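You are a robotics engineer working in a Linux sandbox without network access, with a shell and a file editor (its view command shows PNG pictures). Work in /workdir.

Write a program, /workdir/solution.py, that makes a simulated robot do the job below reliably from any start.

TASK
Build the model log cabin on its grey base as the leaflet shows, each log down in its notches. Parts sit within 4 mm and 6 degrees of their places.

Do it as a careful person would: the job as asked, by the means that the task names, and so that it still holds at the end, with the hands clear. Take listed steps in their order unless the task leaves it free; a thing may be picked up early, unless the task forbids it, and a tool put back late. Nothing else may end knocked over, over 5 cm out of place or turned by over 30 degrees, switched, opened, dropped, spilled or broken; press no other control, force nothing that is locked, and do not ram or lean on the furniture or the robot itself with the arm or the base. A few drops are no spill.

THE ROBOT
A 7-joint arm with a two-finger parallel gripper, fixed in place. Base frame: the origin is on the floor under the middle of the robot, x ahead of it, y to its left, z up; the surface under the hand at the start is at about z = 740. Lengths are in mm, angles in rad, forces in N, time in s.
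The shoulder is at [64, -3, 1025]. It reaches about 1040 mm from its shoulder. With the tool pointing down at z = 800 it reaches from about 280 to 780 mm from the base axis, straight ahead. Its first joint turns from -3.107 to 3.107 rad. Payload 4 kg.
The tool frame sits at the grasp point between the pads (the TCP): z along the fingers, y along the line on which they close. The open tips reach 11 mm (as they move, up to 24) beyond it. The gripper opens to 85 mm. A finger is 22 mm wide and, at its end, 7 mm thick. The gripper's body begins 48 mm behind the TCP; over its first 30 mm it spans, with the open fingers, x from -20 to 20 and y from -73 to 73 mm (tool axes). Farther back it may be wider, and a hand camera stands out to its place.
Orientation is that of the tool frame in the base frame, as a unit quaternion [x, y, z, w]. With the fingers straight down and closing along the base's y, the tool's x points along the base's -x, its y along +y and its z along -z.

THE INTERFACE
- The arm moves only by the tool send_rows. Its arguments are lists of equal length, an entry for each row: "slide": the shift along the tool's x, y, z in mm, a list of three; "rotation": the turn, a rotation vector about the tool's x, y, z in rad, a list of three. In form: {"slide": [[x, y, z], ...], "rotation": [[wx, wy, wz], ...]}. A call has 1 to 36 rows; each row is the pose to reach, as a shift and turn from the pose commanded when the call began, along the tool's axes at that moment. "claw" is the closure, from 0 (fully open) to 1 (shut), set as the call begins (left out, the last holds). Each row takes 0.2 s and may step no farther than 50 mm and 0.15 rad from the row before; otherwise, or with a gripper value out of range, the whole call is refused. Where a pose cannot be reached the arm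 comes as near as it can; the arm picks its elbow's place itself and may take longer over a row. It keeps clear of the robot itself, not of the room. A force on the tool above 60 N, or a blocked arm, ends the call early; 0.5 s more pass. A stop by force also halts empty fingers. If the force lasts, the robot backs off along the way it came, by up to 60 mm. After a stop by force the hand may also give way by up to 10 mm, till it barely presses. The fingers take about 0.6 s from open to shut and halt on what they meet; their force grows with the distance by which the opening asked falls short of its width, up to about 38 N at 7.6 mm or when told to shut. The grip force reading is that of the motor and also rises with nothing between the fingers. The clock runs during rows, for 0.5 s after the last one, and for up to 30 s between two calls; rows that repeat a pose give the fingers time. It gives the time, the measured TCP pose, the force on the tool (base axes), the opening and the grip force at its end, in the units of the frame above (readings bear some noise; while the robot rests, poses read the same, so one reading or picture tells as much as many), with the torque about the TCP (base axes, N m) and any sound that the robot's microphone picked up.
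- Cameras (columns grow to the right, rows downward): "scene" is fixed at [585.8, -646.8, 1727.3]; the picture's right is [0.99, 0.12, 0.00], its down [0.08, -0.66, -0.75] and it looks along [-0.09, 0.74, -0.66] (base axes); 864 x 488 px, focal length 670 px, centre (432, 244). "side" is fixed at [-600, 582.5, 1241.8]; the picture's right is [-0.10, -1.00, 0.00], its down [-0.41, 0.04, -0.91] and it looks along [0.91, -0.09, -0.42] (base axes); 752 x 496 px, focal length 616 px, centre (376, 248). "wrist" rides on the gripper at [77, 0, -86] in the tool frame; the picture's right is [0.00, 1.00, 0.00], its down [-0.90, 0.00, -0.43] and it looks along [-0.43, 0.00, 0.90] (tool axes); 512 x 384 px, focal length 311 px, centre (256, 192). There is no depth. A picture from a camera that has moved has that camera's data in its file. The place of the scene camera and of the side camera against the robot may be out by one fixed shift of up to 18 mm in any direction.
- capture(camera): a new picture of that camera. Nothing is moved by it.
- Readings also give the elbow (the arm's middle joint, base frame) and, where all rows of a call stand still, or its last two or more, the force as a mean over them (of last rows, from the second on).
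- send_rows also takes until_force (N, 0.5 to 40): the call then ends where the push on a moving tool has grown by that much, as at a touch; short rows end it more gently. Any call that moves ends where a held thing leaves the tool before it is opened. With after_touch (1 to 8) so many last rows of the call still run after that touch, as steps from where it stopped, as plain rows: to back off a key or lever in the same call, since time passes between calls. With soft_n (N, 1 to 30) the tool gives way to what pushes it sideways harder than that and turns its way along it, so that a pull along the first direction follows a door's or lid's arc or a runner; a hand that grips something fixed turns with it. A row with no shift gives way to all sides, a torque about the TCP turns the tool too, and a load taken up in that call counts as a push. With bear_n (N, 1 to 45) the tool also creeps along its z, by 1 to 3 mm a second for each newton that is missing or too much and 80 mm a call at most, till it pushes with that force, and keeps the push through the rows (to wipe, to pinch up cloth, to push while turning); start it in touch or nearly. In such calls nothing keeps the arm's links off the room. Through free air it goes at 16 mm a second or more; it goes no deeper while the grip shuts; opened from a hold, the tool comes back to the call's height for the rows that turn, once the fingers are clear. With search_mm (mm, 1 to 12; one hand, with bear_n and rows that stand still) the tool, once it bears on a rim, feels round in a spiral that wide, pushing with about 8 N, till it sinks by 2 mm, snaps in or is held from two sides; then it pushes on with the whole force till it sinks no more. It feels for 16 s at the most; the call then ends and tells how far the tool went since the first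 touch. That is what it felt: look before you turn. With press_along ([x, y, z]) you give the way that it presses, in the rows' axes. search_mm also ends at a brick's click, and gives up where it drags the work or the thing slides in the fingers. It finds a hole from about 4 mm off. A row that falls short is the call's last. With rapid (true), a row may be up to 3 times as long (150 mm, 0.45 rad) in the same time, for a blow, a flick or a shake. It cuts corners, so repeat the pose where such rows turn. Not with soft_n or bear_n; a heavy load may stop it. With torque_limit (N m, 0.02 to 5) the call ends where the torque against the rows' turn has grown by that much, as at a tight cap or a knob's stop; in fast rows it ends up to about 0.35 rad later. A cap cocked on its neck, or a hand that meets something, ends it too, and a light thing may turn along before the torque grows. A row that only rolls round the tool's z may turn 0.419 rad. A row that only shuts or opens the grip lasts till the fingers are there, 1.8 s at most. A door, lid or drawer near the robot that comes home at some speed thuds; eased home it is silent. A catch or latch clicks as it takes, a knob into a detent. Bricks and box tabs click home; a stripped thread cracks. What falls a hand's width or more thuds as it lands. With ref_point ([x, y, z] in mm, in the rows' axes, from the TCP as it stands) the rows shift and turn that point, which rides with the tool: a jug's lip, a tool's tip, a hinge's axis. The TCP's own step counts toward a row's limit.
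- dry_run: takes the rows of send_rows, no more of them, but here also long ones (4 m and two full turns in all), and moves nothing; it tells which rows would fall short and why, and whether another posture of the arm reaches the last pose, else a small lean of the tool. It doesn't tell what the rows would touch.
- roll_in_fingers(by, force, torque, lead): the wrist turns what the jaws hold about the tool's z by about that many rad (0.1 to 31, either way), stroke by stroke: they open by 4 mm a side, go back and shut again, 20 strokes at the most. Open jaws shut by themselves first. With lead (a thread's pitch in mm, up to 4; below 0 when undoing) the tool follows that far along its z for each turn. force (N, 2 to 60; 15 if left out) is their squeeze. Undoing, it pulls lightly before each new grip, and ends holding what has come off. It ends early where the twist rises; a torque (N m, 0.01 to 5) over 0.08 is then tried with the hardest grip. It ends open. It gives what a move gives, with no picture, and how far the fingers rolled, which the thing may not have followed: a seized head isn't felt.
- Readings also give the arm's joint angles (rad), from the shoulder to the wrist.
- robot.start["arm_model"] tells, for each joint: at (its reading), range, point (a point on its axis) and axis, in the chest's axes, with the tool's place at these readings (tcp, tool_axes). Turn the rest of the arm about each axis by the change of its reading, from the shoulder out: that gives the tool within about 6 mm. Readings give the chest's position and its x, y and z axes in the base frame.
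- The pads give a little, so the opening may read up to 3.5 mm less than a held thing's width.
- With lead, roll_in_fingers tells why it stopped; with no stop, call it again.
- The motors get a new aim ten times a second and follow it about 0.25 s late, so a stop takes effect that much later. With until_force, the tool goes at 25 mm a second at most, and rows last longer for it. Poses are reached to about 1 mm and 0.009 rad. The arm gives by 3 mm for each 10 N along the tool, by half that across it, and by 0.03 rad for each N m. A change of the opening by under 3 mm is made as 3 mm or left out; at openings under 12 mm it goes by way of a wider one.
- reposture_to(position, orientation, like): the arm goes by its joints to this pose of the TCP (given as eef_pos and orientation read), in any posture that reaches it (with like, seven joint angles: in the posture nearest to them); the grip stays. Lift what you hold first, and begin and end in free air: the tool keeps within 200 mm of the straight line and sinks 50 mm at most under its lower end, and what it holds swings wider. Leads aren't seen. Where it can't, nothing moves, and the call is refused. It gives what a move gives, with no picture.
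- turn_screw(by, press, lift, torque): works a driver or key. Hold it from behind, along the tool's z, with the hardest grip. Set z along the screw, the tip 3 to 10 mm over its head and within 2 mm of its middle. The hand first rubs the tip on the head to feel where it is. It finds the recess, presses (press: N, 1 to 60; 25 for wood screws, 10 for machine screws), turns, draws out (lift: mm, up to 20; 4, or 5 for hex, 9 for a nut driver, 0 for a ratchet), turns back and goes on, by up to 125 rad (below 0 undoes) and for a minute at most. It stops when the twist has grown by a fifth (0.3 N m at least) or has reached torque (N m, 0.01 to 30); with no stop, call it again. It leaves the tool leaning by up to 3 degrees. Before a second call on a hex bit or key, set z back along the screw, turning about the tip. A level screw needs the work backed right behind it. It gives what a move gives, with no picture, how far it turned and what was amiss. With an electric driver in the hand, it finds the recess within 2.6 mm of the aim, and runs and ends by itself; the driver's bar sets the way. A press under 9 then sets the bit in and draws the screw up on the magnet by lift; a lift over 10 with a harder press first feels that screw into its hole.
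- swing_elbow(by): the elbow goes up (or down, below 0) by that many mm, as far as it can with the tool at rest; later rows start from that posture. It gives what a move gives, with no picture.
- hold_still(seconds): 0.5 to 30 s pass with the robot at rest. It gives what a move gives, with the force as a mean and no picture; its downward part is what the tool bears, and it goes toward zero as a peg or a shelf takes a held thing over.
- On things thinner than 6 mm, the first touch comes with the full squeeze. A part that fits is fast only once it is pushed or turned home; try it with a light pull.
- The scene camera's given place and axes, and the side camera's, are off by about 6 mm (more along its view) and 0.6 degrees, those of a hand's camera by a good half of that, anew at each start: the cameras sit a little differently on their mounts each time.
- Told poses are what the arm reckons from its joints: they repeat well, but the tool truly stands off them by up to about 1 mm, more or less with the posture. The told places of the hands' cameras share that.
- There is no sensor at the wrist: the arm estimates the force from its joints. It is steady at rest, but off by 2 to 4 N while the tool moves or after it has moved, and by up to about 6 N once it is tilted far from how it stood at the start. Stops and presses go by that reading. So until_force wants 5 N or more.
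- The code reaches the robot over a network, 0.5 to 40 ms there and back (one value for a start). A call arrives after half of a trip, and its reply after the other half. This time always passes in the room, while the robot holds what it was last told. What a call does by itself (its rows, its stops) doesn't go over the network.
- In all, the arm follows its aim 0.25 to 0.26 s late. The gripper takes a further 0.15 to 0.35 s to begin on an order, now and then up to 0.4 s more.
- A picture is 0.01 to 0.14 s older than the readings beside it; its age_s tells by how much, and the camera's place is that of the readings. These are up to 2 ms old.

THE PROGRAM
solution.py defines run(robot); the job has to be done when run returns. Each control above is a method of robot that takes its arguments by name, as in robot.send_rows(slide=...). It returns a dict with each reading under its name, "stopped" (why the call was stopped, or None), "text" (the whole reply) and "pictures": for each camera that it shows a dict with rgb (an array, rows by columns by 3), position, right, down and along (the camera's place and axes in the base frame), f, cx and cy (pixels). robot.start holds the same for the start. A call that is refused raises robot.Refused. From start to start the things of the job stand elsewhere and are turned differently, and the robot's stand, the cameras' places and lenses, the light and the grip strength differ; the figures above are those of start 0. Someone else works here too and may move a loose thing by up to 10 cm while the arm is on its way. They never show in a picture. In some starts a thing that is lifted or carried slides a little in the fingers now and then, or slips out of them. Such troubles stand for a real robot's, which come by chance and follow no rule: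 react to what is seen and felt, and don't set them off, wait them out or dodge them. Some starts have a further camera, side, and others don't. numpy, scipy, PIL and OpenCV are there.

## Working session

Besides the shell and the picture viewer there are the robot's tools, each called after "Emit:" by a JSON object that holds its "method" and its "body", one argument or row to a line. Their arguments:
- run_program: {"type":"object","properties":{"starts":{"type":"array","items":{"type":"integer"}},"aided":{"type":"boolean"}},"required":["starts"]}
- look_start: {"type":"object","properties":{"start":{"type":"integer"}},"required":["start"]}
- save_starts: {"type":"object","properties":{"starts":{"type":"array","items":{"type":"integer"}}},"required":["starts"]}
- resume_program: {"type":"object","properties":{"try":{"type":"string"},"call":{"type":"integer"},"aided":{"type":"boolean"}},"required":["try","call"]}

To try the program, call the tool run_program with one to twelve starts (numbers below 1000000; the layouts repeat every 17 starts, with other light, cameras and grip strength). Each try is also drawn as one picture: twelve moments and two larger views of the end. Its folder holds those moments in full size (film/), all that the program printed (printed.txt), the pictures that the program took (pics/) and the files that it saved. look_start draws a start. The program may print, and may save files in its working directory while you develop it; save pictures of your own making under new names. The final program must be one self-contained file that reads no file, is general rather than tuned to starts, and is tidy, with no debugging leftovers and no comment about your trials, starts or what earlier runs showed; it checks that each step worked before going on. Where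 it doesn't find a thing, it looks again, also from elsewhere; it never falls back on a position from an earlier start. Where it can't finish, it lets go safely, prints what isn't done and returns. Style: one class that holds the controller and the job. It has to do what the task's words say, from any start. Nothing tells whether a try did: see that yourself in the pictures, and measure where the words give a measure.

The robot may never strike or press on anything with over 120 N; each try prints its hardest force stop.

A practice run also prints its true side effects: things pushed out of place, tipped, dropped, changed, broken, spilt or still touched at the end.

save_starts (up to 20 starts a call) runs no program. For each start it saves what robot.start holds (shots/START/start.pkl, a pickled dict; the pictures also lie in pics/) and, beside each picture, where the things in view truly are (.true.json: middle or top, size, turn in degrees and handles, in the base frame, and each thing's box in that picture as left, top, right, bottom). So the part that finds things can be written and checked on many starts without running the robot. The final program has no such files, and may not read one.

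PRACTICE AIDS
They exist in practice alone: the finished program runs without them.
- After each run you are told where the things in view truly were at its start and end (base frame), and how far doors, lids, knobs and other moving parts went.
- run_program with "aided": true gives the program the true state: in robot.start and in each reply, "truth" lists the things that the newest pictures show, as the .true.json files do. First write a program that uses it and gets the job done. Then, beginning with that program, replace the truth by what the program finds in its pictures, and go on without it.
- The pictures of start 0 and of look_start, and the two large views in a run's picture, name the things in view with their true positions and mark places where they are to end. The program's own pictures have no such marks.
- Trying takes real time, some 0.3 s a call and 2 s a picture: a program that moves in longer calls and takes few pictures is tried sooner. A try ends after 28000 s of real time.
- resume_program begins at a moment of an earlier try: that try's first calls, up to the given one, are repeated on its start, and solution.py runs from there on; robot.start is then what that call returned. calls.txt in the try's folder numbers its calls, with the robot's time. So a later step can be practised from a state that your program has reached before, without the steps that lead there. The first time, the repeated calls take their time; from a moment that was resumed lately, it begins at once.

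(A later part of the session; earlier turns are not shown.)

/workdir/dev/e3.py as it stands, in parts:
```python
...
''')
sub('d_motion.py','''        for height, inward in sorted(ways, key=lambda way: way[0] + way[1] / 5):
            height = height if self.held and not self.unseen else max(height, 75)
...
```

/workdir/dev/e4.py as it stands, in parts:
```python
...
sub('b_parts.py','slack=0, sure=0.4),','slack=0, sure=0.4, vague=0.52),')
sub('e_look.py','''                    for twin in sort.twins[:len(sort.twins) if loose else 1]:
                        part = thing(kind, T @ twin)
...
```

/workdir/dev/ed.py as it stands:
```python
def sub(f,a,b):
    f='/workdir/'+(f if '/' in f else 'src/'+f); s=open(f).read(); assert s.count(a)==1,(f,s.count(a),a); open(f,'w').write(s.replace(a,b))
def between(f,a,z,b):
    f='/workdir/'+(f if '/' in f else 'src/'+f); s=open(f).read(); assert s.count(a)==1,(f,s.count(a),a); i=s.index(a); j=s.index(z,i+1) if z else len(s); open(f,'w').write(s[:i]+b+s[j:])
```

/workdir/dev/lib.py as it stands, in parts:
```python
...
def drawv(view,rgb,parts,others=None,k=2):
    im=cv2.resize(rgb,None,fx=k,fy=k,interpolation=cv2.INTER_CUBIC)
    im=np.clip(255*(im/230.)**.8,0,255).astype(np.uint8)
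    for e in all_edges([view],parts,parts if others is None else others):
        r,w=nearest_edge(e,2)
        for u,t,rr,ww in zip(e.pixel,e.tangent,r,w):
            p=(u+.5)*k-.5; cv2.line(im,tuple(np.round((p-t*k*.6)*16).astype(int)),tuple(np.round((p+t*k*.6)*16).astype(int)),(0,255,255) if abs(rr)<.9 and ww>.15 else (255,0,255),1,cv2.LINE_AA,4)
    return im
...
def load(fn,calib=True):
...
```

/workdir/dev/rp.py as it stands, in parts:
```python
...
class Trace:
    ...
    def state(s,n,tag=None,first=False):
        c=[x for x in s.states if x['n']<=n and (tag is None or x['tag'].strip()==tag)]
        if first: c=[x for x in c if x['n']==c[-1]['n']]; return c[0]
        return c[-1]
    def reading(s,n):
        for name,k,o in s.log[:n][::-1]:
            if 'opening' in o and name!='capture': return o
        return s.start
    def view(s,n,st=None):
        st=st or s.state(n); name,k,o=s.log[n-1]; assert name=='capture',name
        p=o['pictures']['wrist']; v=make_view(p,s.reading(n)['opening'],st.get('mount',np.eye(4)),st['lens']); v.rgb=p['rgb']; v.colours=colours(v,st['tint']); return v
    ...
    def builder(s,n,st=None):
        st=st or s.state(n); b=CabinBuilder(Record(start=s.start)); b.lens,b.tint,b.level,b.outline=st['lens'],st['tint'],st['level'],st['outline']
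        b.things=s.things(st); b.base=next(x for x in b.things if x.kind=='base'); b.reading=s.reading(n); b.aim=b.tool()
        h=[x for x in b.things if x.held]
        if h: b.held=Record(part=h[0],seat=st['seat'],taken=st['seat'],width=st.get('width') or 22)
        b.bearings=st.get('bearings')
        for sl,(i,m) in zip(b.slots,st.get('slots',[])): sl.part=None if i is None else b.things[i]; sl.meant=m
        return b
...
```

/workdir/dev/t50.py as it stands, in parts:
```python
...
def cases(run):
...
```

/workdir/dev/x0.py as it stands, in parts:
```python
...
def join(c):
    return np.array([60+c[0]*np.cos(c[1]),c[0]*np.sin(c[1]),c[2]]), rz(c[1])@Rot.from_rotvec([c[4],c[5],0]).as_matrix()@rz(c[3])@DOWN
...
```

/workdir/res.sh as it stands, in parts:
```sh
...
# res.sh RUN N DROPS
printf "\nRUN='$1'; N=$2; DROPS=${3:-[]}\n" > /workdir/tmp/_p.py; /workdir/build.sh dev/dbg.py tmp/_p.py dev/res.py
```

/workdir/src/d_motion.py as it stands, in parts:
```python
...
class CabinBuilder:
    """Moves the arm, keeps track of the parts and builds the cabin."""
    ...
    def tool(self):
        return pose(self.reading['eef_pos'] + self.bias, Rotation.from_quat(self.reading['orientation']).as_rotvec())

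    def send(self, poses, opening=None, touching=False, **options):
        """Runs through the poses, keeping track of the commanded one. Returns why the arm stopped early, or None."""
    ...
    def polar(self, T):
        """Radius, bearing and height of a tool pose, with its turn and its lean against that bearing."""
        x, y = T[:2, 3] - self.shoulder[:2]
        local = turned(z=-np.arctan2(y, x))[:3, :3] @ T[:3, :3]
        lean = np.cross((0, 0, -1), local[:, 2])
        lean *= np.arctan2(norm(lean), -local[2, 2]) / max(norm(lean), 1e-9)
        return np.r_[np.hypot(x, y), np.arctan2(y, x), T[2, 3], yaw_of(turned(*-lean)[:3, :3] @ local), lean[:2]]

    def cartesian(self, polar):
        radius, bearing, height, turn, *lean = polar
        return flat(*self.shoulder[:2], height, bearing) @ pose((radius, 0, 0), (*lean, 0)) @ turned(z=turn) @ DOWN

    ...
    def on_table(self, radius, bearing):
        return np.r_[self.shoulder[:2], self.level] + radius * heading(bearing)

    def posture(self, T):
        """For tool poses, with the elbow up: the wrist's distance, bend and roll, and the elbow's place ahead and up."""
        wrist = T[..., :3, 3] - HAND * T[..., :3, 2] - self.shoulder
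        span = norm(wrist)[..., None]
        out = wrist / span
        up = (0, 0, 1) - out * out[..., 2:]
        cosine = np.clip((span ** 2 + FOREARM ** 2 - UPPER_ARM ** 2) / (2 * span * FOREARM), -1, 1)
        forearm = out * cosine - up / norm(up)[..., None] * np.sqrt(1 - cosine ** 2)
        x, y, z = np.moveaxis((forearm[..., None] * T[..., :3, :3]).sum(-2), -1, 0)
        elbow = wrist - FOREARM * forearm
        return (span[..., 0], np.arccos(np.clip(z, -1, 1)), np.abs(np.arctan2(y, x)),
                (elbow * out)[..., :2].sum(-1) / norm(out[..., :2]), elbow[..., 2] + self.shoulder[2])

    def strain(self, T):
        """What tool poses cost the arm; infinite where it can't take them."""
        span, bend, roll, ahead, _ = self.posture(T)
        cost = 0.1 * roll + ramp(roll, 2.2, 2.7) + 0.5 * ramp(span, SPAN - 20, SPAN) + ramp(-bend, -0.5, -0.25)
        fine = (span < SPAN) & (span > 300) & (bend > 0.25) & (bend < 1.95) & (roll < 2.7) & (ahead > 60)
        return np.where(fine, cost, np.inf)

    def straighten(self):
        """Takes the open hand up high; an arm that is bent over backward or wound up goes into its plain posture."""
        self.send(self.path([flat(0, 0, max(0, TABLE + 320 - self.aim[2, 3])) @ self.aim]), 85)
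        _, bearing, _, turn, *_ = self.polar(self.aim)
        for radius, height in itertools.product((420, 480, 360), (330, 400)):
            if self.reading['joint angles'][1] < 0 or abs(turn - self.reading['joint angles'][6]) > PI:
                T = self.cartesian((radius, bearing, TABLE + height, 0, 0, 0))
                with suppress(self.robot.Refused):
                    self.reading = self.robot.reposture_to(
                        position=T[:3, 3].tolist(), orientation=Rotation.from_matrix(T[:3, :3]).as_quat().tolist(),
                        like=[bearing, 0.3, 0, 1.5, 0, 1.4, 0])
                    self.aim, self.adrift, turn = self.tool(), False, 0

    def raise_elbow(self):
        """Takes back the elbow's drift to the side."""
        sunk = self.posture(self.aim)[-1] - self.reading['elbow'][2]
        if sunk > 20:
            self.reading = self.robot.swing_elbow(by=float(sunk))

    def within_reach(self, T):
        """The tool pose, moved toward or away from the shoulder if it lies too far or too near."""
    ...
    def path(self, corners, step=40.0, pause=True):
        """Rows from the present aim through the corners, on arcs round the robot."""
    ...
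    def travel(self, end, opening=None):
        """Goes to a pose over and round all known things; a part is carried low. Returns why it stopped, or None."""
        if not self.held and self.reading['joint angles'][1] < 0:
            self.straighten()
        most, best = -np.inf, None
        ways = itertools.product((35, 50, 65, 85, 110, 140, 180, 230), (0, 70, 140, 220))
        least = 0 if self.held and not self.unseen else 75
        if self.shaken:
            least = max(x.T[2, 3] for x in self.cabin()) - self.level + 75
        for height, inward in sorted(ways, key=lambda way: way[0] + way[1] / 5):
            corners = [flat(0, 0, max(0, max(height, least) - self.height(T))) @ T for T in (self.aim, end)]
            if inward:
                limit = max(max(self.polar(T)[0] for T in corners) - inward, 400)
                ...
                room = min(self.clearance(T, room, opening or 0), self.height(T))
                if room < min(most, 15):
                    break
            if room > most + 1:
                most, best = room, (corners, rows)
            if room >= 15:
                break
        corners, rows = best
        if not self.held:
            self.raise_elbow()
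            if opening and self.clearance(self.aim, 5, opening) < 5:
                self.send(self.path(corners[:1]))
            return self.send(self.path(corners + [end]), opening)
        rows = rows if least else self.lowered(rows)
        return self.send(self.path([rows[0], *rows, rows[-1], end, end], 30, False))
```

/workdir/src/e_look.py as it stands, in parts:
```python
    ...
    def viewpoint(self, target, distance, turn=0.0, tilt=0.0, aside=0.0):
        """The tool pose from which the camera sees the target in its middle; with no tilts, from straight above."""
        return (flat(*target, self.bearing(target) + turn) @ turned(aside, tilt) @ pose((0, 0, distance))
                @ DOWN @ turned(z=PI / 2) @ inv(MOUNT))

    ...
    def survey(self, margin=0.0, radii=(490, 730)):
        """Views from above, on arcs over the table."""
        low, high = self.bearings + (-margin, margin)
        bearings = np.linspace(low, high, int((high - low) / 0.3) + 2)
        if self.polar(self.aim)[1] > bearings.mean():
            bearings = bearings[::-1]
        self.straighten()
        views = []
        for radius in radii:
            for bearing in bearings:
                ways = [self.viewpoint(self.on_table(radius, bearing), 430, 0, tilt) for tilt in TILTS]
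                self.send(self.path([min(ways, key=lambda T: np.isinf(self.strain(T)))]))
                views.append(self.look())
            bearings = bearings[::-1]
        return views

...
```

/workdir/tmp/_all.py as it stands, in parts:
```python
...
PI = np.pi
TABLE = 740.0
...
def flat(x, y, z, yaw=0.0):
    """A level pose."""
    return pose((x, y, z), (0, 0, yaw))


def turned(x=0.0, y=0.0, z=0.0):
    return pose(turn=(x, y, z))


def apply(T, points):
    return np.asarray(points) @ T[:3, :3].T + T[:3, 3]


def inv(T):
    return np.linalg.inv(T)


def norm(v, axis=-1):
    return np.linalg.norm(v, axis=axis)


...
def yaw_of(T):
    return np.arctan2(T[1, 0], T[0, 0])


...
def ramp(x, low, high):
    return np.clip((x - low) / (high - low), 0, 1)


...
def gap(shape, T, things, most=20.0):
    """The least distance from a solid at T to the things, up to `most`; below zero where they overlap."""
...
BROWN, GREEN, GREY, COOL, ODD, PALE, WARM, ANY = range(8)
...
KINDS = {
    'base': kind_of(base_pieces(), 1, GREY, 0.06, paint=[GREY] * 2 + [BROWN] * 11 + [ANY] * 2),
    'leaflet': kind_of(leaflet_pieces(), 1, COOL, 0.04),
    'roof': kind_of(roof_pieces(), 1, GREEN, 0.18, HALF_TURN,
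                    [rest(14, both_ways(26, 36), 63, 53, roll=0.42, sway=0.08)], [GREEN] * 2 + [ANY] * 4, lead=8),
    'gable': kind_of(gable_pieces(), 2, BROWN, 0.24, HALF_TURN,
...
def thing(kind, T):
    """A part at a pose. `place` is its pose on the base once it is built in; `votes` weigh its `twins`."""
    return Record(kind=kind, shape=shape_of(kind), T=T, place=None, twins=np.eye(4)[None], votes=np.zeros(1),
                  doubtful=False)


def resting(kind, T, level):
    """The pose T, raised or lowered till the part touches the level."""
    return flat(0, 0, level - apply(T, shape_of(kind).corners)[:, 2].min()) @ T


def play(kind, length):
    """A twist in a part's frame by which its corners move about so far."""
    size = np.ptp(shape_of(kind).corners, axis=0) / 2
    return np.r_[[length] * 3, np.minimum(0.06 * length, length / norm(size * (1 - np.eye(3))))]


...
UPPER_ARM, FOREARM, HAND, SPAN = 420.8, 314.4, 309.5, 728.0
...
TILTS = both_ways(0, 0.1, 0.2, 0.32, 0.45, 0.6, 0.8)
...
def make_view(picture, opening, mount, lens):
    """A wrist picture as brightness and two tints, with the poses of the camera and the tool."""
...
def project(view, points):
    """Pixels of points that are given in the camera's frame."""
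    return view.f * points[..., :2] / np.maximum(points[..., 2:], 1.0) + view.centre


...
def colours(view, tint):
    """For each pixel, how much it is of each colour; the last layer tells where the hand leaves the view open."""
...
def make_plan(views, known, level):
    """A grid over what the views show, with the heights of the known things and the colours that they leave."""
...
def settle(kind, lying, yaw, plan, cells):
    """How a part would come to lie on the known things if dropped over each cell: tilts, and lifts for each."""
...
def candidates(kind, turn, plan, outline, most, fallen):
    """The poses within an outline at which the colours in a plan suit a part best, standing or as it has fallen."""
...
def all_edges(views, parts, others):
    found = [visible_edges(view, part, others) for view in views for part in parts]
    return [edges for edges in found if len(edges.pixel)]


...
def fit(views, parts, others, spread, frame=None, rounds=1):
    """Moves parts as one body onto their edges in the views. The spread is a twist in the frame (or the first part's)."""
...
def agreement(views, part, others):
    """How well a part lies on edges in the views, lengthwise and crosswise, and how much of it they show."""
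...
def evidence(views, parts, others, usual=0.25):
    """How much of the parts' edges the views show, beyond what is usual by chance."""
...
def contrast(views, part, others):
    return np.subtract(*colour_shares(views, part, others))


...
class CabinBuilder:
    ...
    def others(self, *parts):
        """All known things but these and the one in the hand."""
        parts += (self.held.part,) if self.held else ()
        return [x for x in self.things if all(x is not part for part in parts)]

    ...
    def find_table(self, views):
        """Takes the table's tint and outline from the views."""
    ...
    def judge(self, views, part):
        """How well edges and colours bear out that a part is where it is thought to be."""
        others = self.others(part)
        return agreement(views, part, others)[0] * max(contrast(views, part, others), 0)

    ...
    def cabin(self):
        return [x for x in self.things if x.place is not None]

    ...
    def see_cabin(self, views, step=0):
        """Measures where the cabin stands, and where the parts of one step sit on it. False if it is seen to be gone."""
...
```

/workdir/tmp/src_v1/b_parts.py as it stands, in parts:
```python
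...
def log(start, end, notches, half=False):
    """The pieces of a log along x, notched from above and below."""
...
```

```bash
cd /workdir/dev && python - <<'E'
from ed import *
between('d_motion.py','    def posture(','    def raise_elbow','''    def posture(self, T):
        """How the arm takes tool poses with its elbow up: the wrist's distance, bend and roll, and the elbow's place."""
        wrist = T[..., :3, 3] - HAND * T[..., :3, 2] - self.shoulder
        span = norm(wrist)[..., None]
        out = wrist / span
        up = (0, 0, 1) - out * out[..., 2:]
        cosine = np.clip((span ** 2 + FOREARM ** 2 - UPPER_ARM ** 2) / (2 * span * FOREARM), -1, 1)
        forearm = out * cosine - up / norm(up)[..., None] * np.sqrt(1 - cosine ** 2)
        x, y, z = np.moveaxis((forearm[..., None] * T[..., :3, :3]).sum(-2), -1, 0)
        elbow = wrist - FOREARM * forearm
        return Record(span=span[..., 0], bend=np.arccos(np.clip(z, -1, 1)), roll=np.abs(np.arctan2(y, x)),
                      backward=(np.cross(forearm, np.cross(up, out)) * T[..., :3, 2]).sum(-1),
                      ahead=(elbow * out)[..., :2].sum(-1) / norm(out[..., :2]), height=elbow[..., 2] + self.shoulder[2])

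    def strain(self, T):
        """What tool poses cost the arm; infinite where it can't take them."""
        arm = self.posture(T)
        cost = (0.1 * arm.roll + ramp(arm.roll, 2.2, 2.7) + 0.5 * ramp(arm.span, SPAN - 20, SPAN)
                + ramp(-arm.bend, -0.5, -0.25) + ramp(arm.backward, -0.1, 0.2))
        fine = (arm.span < SPAN) & (arm.span > 300) & (arm.bend > 0.25) & (arm.bend < 1.95)
        return np.where(fine & (arm.roll < 2.7) & (arm.ahead > 60), cost, np.inf)

    def contorted(self):
        """Whether the arm is bent over backward at the shoulder or the wrist, turned over or wound up."""
        joints = self.reading['joint angles']
        return (min(joints[1], joints[5]) < 0 or max(abs(joints[2]), abs(joints[4]) - 2) > 1.3
                or abs(self.polar(self.aim)[3] - joints[6]) > PI + abs(joints[4]) / 2)

    def straighten(self):
        """Takes the open hand up high, and a contorted arm into its plain posture."""
        self.send(self.path([flat(0, 0, max(0, TABLE + 320 - self.aim[2, 3])) @ self.aim]), 85)
        bearing = self.polar(self.aim)[1]
        for radius, height in itertools.product((420, 480, 360), (330, 400)):
            if self.contorted():
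                T = self.cartesian((radius, bearing, TABLE + height, 0, 0, 0))
                with suppress(self.robot.Refused):
                    self.reading = self.robot.reposture_to(
                        position=T[:3, 3].tolist(), orientation=Rotation.from_matrix(T[:3, :3]).as_quat().tolist(),
                        like=[bearing, 0.3, 0, 1.5, 0, 1.4, 0])
                    self.aim, self.adrift = self.tool(), False

''')
sub('d_motion.py',"self.posture(self.aim)[-1] -","self.posture(self.aim).height -")
sub('dev/dbg.py',"self.posture(self.aim)[-1]","self.posture(self.aim).height")
sub('d_motion.py','''        if not self.held and self.reading['joint angles'][1] < 0:
            self.straighten()
''','''        if not self.held:
            self.raise_elbow()
            if self.contorted():
                self.straighten()
''')
sub('d_motion.py','''            self.raise_elbow()
            if opening and''','''            if opening and''')
sub('e_look.py','''                ways = [self.viewpoint(self.on_table(radius, bearing), 430, 0, tilt) for tilt in TILTS]
''','''                ways = [self.viewpoint(self.on_table(radius, bearing), 430, 0, tilt) for tilt in TILTS]
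                self.raise_elbow()
''')
E
cat > t51.py <<'E'
from rp import *
for run in sys.argv[1:]:
    t=Trace(run); b=CabinBuilder(Record(start=t.start)); R=[]; C=[]
    for i,(n,k,o) in enumerate(t.log):
        if n=='capture': continue
        b.reading=o; b.aim=b.tool(); a=b.posture(b.aim); j=o['joint angles']; R.append((a.backward,-np.cos(j[4])*np.sin(j[5]),j[2]))
        if b.contorted(): C.append(i+1)
    R=np.array(R); m=np.abs(R[:,2])<.3; print(run,np.corrcoef(R[m,0],R[m,1])[0,1].round(3),np.polyfit(R[m,0],R[m,1],1),'backward',(R[:,0]>0).mean().round(2),'contorted',len(C),C[:14])
E
python t51.py 022_start13 022_start1 019_start24 019_start28 019_start23 019_start30 018_start19 017_start20 017_start21 017_start27 015_start32
```

```text
022_start13 0.99 [ 0.98 -0.04] backward 0.01 contorted 173 [425, 426, 508, 510, 511, 513, 514, 516, 518, 520, 522, 523, 524, 526]
022_start1 0.912 [ 0.99 -0.09] backward 0.0 contorted 0 []
019_start24 0.985 [ 0.99 -0.02] backward 0.0 contorted 0 []
019_start28 0.93 [ 0.94 -0.07] backward 0.0 contorted 1 [2]
019_start23 0.928 [ 0.94 -0.07] backward 0.0 contorted 0 []
019_start30 0.97 [ 0.96 -0.05] backward 0.0 contorted 0 []
018_start19 0.946 [ 0.97 -0.05] backward 0.0 contorted 0 []
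017_start20 0.975 [ 0.94 -0.07] backward 0.02 contorted 0 []
017_start21 0.951 [ 0.93 -0.09] backward 0.03 contorted 8 [2, 314, 315, 317, 319, 321, 322, 324]
017_start27 0.942 [ 0.95 -0.07] backward 0.0 contorted 0 []
015_start32 0.982 [ 1.02 -0.  ] backward 0.0 contorted 0 []
```

```bash
cd /workdir/dev && cat > cs.py <<'E'
from rp import *
def load_case(c):
    t=Trace.__new__(Trace); t.start=c['start']; t.log=[]; st=c['st']; t.reading=lambda n:c['reading']
    b=t.builder(c['n'],st); V=[]
    for p,o in c['pics']:
        v=make_view(p,o,st.get('mount',np.eye(4)),st['lens']); v.rgb=p['rgb']; v.colours=colours(v,st['tint']); V.append(v)
    b.note=lambda *a:None
    return b,V
CASES=pickle.load(open('/workdir/tmp/cases.pkl','rb'))
def show(b,V,k=1.2,extra=[]):
    L=b.things+extra; ims=[drawv(v,v.rgb,extra or L,L,k) for v in V]
    while len(ims)<4: ims.append(ims[0]*0)
    cv2.imwrite('/workdir/tmp/o.png',np.vstack([np.hstack(ims[i:i+2]) for i in (0,2)])[...,::-1])
E
cat > t52.py <<'E'
from cs import *
from multiprocessing import Pool
def gain(views,part,others,near,base):
    shown=sum(len(e.pixel) for e in all_edges(views,[part],others))
    return (evidence(views,near+[part],others+[part])-base)/(shown+30)
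def one(c):
    if not c['truth']: return ''
    b,V=load_case(c); b.see_cabin(V); kind=c['kind']; sort=KINDS[kind]; others=b.others(); plan=make_plan(V,others,b.level); t0=time.time()
    near=b.cabin(); base=evidence(V,near,others); F=[]
    turns=[way.turn for way in sort.rests if way.cost!=4]
    for turn in turns[:1] if len(sort.twins)>1 else turns:
        for T in candidates(kind,turn,plan,b.outline,10,True):
            for twin in sort.twins:
                p=thing(kind,T@twin); fit(V,[p],others,play(kind,4),rounds=2); F.append(('c',p))
    t1=time.time()-t0
    lying=resting(kind,turned(),0); yaw=yaw_of(c['last'])
    for dx,dy,dyaw in itertools.product((-20,0,20),(-20,0,20),(-.3,0,.3)):
        xy=c['last'][:2,3]+(dx,dy); cell=((xy-plan.corner)/2).round().astype(int)@(1,plan.size[0])
        tu,lifts=settle(kind,lying,yaw+dyaw,plan,np.array([cell])); k=np.flatnonzero(np.isfinite(lifts[:,0]))[0]
        p=thing(kind,flat(*xy,b.level+lifts[k,0])@tu[k]@lying); fit(V,[p],others,play(kind,8),rounds=2)
        for twin in sort.twins:
            q=thing(kind,p.T@twin); fit(V,[q],others,play(kind,2),rounds=1); F.append(('l',q))
    R=[]
    for src,p in F:
        g=gap(p.shape,p.T,others)
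        a,sh=agreement(V,p,others)
        if g>-3 and a>.2: R.append((gain(V,p,others,near,base),a,contrast(V,p,others),src,min(norm(p.T[:3,3]-x) for x in c['truth']),sh/len(p.shape.points),g))
    R.sort(reverse=True); f=lambda r:f'g {r[0]:.2f} a {r[1]:.2f} c {r[2]:.2f} {r[3]} d {r[4]:.0f} sh {r[5]:.1f}'
    T=[r for r in R if r[4]<4]; X=[r for r in R if r[4]>=6]
    return f"{c['run']} {c['n']} {kind}: TRUE {f(T[0]) if T else '-'} n {sum(r[3]=='c' for r in T)}/{sum(r[3]=='l' for r in T)} | FALSE {f(X[0]) if X else '-'} | maxa {max([r[1] for r in X],default=0):.2f} t {t1:.0f} {time.time()-t0:.0f}\n"
if __name__=='__main__':
    for r in Pool(2).imap(one,CASES): print(r,end='',flush=True)
E
timeout 570 python t52.py
```

```text
022_start1 81 cross log: TRUE g 0.30 a 0.53 c 0.50 l d 1 sh 2.4 n 4/76 | FALSE g -0.05 a 0.23 c 0.47 c d 15 sh 2.0 | maxa 0.23 t 4 17
022_start1 230 short log: TRUE g 0.34 a 0.49 c 0.65 l d 1 sh 2.7 n 0/34 | FALSE g 0.02 a 0.30 c 0.15 l d 39 sh 2.7 | maxa 0.30 t 7 27
022_start1 369 short log: TRUE g 0.37 a 0.50 c 0.61 l d 1 sh 2.7 n 0/24 | FALSE g 0.15 a 0.31 c 0.67 l d 7 sh 2.5 | maxa 0.31 t 7 25
022_start1 686 short log: TRUE - n 0/0 | FALSE g -0.19 a 0.22 c 0.38 c d 66 sh 2.3 | maxa 0.22 t 7 23
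022_start1 826 door: TRUE - n 0/0 | FALSE g 0.03 a 0.27 c -0.01 l d 28 sh 2.7 | maxa 0.27 t 2 5
022_start1 902 short log: TRUE - n 0/0 | FALSE g 0.05 a 0.25 c 0.56 l d 9 sh 2.2 | maxa 0.26 t 8 27
022_start5 60 door: TRUE - n 0/0 | FALSE g 0.13 a 0.63 c 0.54 c d 367 sh 0.1 | maxa 0.70 t 3 6
022_start13 150 long log: TRUE g 0.30 a 0.46 c 0.97 l d 1 sh 2.5 n 4/40 | FALSE g 0.17 a 0.23 c 0.71 l d 14 sh 2.5 | maxa 0.27 t 5 23
022_start13 206 long log: TRUE g 0.31 a 0.47 c 0.88 c d 1 sh 2.7 n 1/16 | FALSE g -0.05 a 0.23 c -0.01 l d 25 sh 2.3 | maxa 0.25 t 5 20
022_start13 226 cross log: TRUE g 0.30 a 0.46 c 0.80 l d 1 sh 2.4 n 3/18 | FALSE - | maxa 0.00 t 5 19
022_start13 332 long log: TRUE g 0.33 a 0.53 c 0.86 l d 2 sh 1.8 n 5/12 | FALSE g 0.20 a 0.38 c 0.68 l d 15 sh 1.8 | maxa 0.38 t 6 27
022_start13 416 cross log: TRUE g 0.28 a 0.53 c 0.99 c d 2 sh 1.8 n 12/23 | FALSE g 0.11 a 0.28 c 0.80 c d 16 sh 1.8 | maxa 0.28 t 5 24
022_start13 485 cross log: TRUE g 0.37 a 0.49 c 0.74 c d 1 sh 2.7 n 5/13 | FALSE g 0.06 a 0.27 c 0.53 c d 13 sh 2.3 | maxa 0.27 t 6 26
021_start30 705 cross log: TRUE - n 0/0 | FALSE g 0.32 a 0.47 c 0.67 l d 28 sh 2.7 | maxa 0.47 t 7 40
012_start8 133 cross log: TRUE g 0.37 a 0.59 c 0.97 c d 1 sh 2.4 n 12/37 | FALSE g 0.20 a 0.32 c 0.84 c d 15 sh 2.5 | maxa 0.36 t 5 20
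012_start8 231 long log: TRUE g 0.36 a 0.57 c 0.80 l d 1 sh 2.8 n 16/44 | FALSE g 0.24 a 0.31 c 0.68 c d 16 sh 2.7 | maxa 0.38 t 5 23
012_start13 406 long log: TRUE g 0.32 a 0.49 c 0.87 l d 1 sh 2.7 n 1/14 | FALSE g -0.07 a 0.24 c 0.09 l d 12 sh 2.3 | maxa 0.25 t 6 20
012_start13 423 cross log: TRUE g 0.29 a 0.52 c 0.97 c d 1 sh 2.5 n 17/54 | FALSE g 0.17 a 0.35 c 0.83 l d 13 sh 2.3 | maxa 0.35 t 5 25
012_start13 579 long log: TRUE g 0.28 a 0.55 c 0.98 l d 1 sh 1.9 n 16/54 | FALSE g 0.18 a 0.35 c 0.84 c d 14 sh 1.8 | maxa 0.35 t 6 35
012_start9 146 long log: TRUE g 0.33 a 0.51 c 0.83 l d 1 sh 2.6 n 1/16 | FALSE - | maxa 0.00 t 6 20
012_start9 179 cross log: TRUE g 0.35 a 0.56 c 0.97 c d 0 sh 2.5 n 4/3 | FALSE g 0.15 a 0.35 c 0.76 c d 25 sh 2.3 | maxa 0.35 t 5 19
012_start9 260 long log: TRUE g 0.36 a 0.51 c 0.92 l d 1 sh 2.5 n 1/17 | FALSE - | maxa 0.00 t 6 24
015_start30 165 cross log: TRUE g 0.33 a 0.56 c 0.98 l d 1 sh 2.2 n 20/4 | FALSE g 0.21 a 0.39 c 0.84 c d 13 sh 2.3 | maxa 0.39 t 5 21
```

```bash
cd /workdir/dev && grep beam ../runs/022_start1/log.txt | grep -v -e SEARCH -e searched | head -14 | cut -c1-130; cat > t53.py <<'E'
from rp import *
t=Trace('022_start1'); n=352
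st=t.state(n,'SEARCH'); b=t.builder(n,st); P=[T for k,T,h,p in t.state(60)['things'] if k=='beam'][0]
ns=[i for i in range(n,0,-1) if t.log[i-1][0]=='capture'][:33]; V=[t.view(i,st) for i in ns]
V=sorted(V,key=lambda v:norm(v.eye[:2,3]-P[:2,3]))[:3]+[t.view(i,st) for i in (8,10)]+[t.view(230,st)]
ims=[]
for v in V:
    c=project(v,apply(inv(v.eye),P[:3,3])).astype(int); x,y=np.clip(c-(110,70),0,(512-220,384-140))
    im=drawv(v,v.rgb,[thing('beam',P)],[],2)[2*y:2*y+280,2*x:2*x+440]; m=cv2.resize(v.colours[y:y+140,x:x+220,PALE]*255,None,fx=2,fy=2).astype(np.uint8)
    ims.append(np.vstack([im,np.dstack([m]*3)]))
cv2.imwrite('/workdir/tmp/o.png',np.vstack([np.hstack(ims[:3]),np.hstack(ims[3:])])[...,::-1])
E
python t53.py
```

```text
44 110s tried beam 0.25 0.09 0.05 0.05 0.04 0.02 0.01 0.0
44 110s found beam 0.25 [367.94 161.34 745.45] [ 0. -0.  1.]
81 157s  confirm beam True [372.04 165.74 745.08] [-0.23 -5.58 -0.35  0.01  0.01 -0.4 ] 0.0
230 296s  confirm beam True [372.97 167.21 745.  ] [ 0.25 -1.72 -0.09  0.   -0.02  1.52] 0.0
285 352s  confirm beam False [372.97 167.21 745.  ] [-0.  0.  0. -0. -0. -0.] 0.0
285 352s FORGET beam [372.97 167.21 745.  ]
285 398s tried beam 0.06 0.06 0.02 0.0 0.0 0.0 0.0 0.0
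352 515s tried beam 0.01 0.01 0.0 0.0 0.0 0.0 0.0 0.0
369 550s tried beam 0.02 0.02 0.01 0.0 0.0 0.0 0.0 0.0
424 627s tried beam 0.06 0.06 0.02 0.02 0.0 0.0 0.0 0.0
491 719s tried beam 0.06 0.02 0.02 0.01 0.0 0.0 0.0 0.0
603 839s tried beam 0.03 0.01 0.01 0.01 0.01 0.0 0.0 0.0
686 935s tried beam 0.02 0.01 0.01 0.01 0.0 0.0 0.0 0.0
741 1009s tried beam 0.08 0.07 0.02 0.0 0.0 0.0 0.0 0.0
```

View /workdir/tmp/o.png

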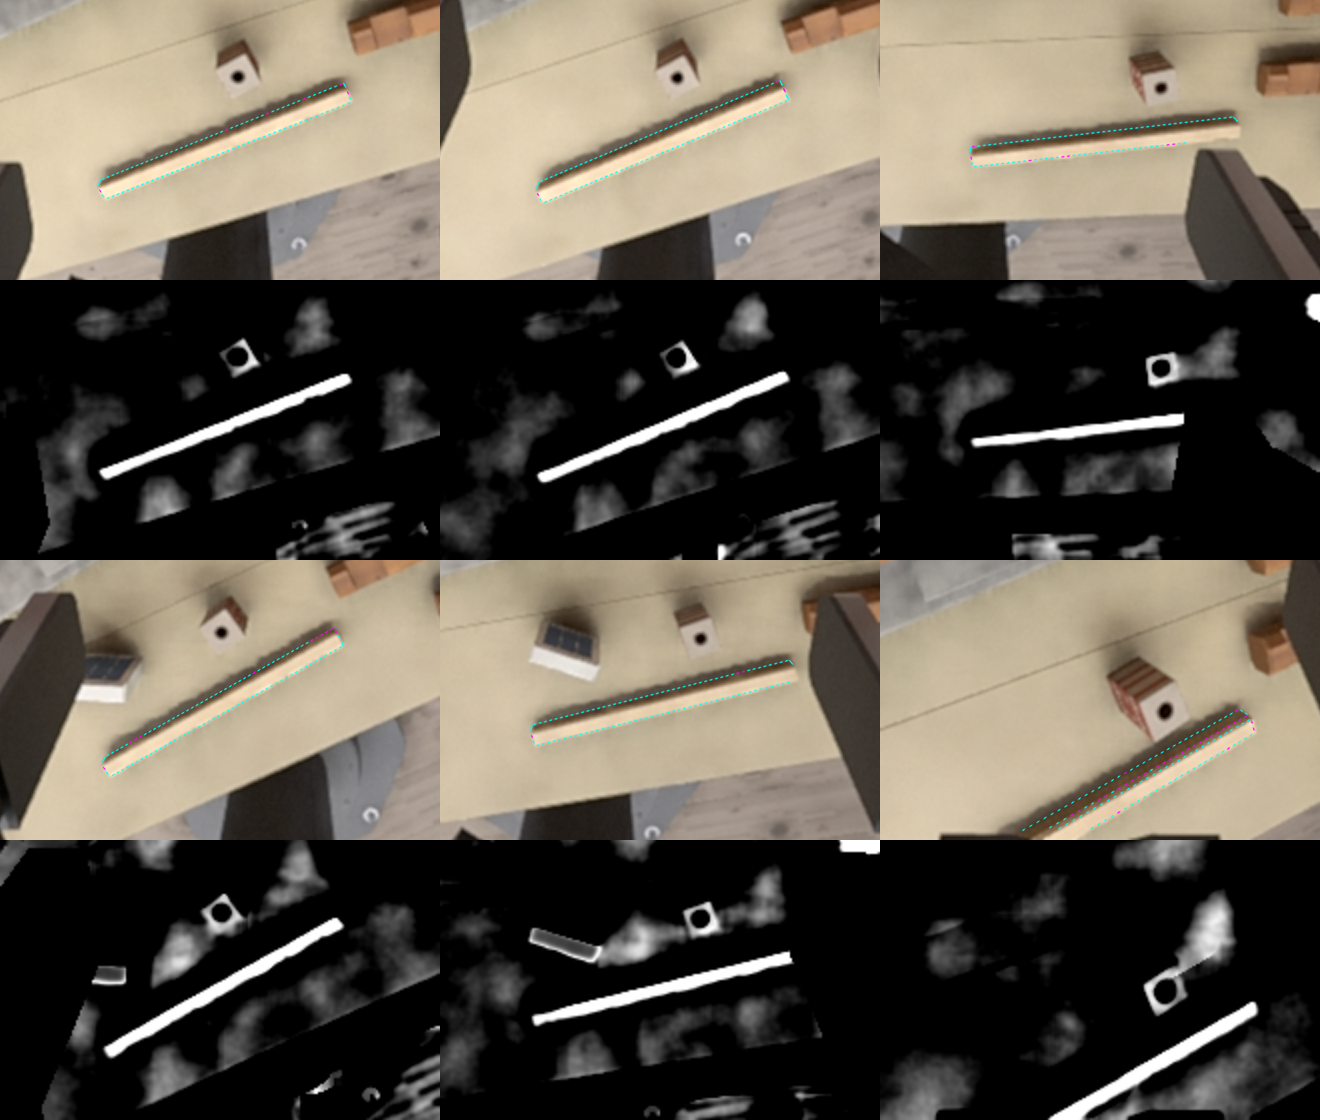

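```bash
cd /workdir/dev && cat > t54.py <<'E'
from rp import *
t=Trace('022_start1'); st0=t.state(44); b=t.builder(44,st0); b.find_table([t.view(i,st0) for i in range(2,45) if t.log[i-1][0]=='capture']); outline=b.outline
for n,k in((352,33),(369,4),(424,27)):
    st=t.state(n,'SEARCH'); b=t.builder(n,st); b.outline=outline
    ns=[i for i in range(n,0,-1) if t.log[i-1][0]=='capture'][:k]; views=[t.view(i,st) for i in ns]
    others=b.others(); plan=make_plan(views,others,b.level)
    for T in candidates('beam',turned(),plan,outline,4,True):
        near=sorted(views,key=lambda v:norm(v.eye[:2,3]-T[:2,3]))[:6]; out=[]
        for sp,r in((play('beam',4),2),(play('beam',2),1),(play('beam',2),0),(play('beam',3)*(1,1,.2,0,.2,1),1)):
            p=thing('beam',T); fit(near,[p],others,sp,rounds=r); out.append(f'{p.T[:3,3].round()} {agreement(near,p,others)[0]:.2f} {b.judge(near,p):.2f}')
        print(n,T[:3,3].round(),T[2,0].round(2),' | '.join(out))
E
python t54.py
```

```text
352 [366. 157. 745.] 0.0 [371. 165. 738.] 0.43 0.00 | [368. 161. 745.] 0.48 0.27 | [366. 158. 748.] 0.25 0.16 | [368. 161. 745.] 0.49 0.27
352 [350. 173. 745.] 0.0 [355. 179. 738.] 0.13 0.00 | [352. 175. 746.] 0.20 0.10 | [351. 174. 745.] 0.15 0.08 | [352. 175. 746.] 0.19 0.10
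352 [394. 137. 745.] 0.0 [399. 143. 745.] 0.12 0.00 | [395. 138. 744.] 0.16 0.07 | [394. 137. 745.] 0.12 0.06 | [395. 138. 745.] 0.16 0.07
352 [427. 422. 805.] -0.16 [431. 419. 804.] 0.16 0.00 | [430. 419. 803.] 0.16 0.00 | [427. 423. 806.] 0.14 0.00 | [432. 419. 805.] 0.16 0.00
369 [366. 158. 745.] 0.0 [372. 167. 743.] 0.49 0.00 | [368. 160. 745.] 0.50 0.19 | [366. 158. 745.] 0.25 0.12 | [368. 161. 745.] 0.49 0.18
369 [386. 142. 745.] 0.0 [390. 148. 740.] 0.21 0.00 | [387. 144. 745.] 0.23 0.08 | [386. 142. 745.] 0.15 0.06 | [388. 145. 745.] 0.23 0.08
369 [418. 466. 745.] 0.0 [413. 471. 750.] 0.11 0.00 | [415. 469. 749.] 0.10 0.01 | [418. 466. 745.] 0.06 0.02 | [412. 473. 746.] 0.15 0.00
369 [346. 174. 745.] 0.0 [350. 180. 740.] 0.17 0.00 | [348. 177. 745.] 0.20 0.06 | [346. 175. 745.] 0.12 0.05 | [348. 178. 746.] 0.20 0.06
424 [366. 158. 745.] 0.0 [371. 165. 740.] 0.39 0.00 | [367. 160. 743.] 0.45 0.24 | [366. 158. 746.] 0.26 0.16 | [369. 161. 745.] 0.48 0.24
424 [350. 174. 745.] 0.0 [355. 180. 741.] 0.13 0.00 | [351. 175. 744.] 0.19 0.08 | [350. 174. 745.] 0.15 0.07 | [351. 176. 746.] 0.20 0.08
424 [418. 470. 745.] 0.0 [410. 478. 744.] 0.11 0.00 | [416. 472. 746.] 0.06 0.02 | [418. 470. 746.] 0.05 0.02 | [411. 477. 746.] 0.10 0.00
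424 [398. 134. 745.] 0.0 [403. 141. 742.] 0.09 0.00 | [398. 135. 745.] 0.12 0.05 | [398. 134. 745.] 0.11 0.05 | [399. 135. 745.] 0.15 0.06
```

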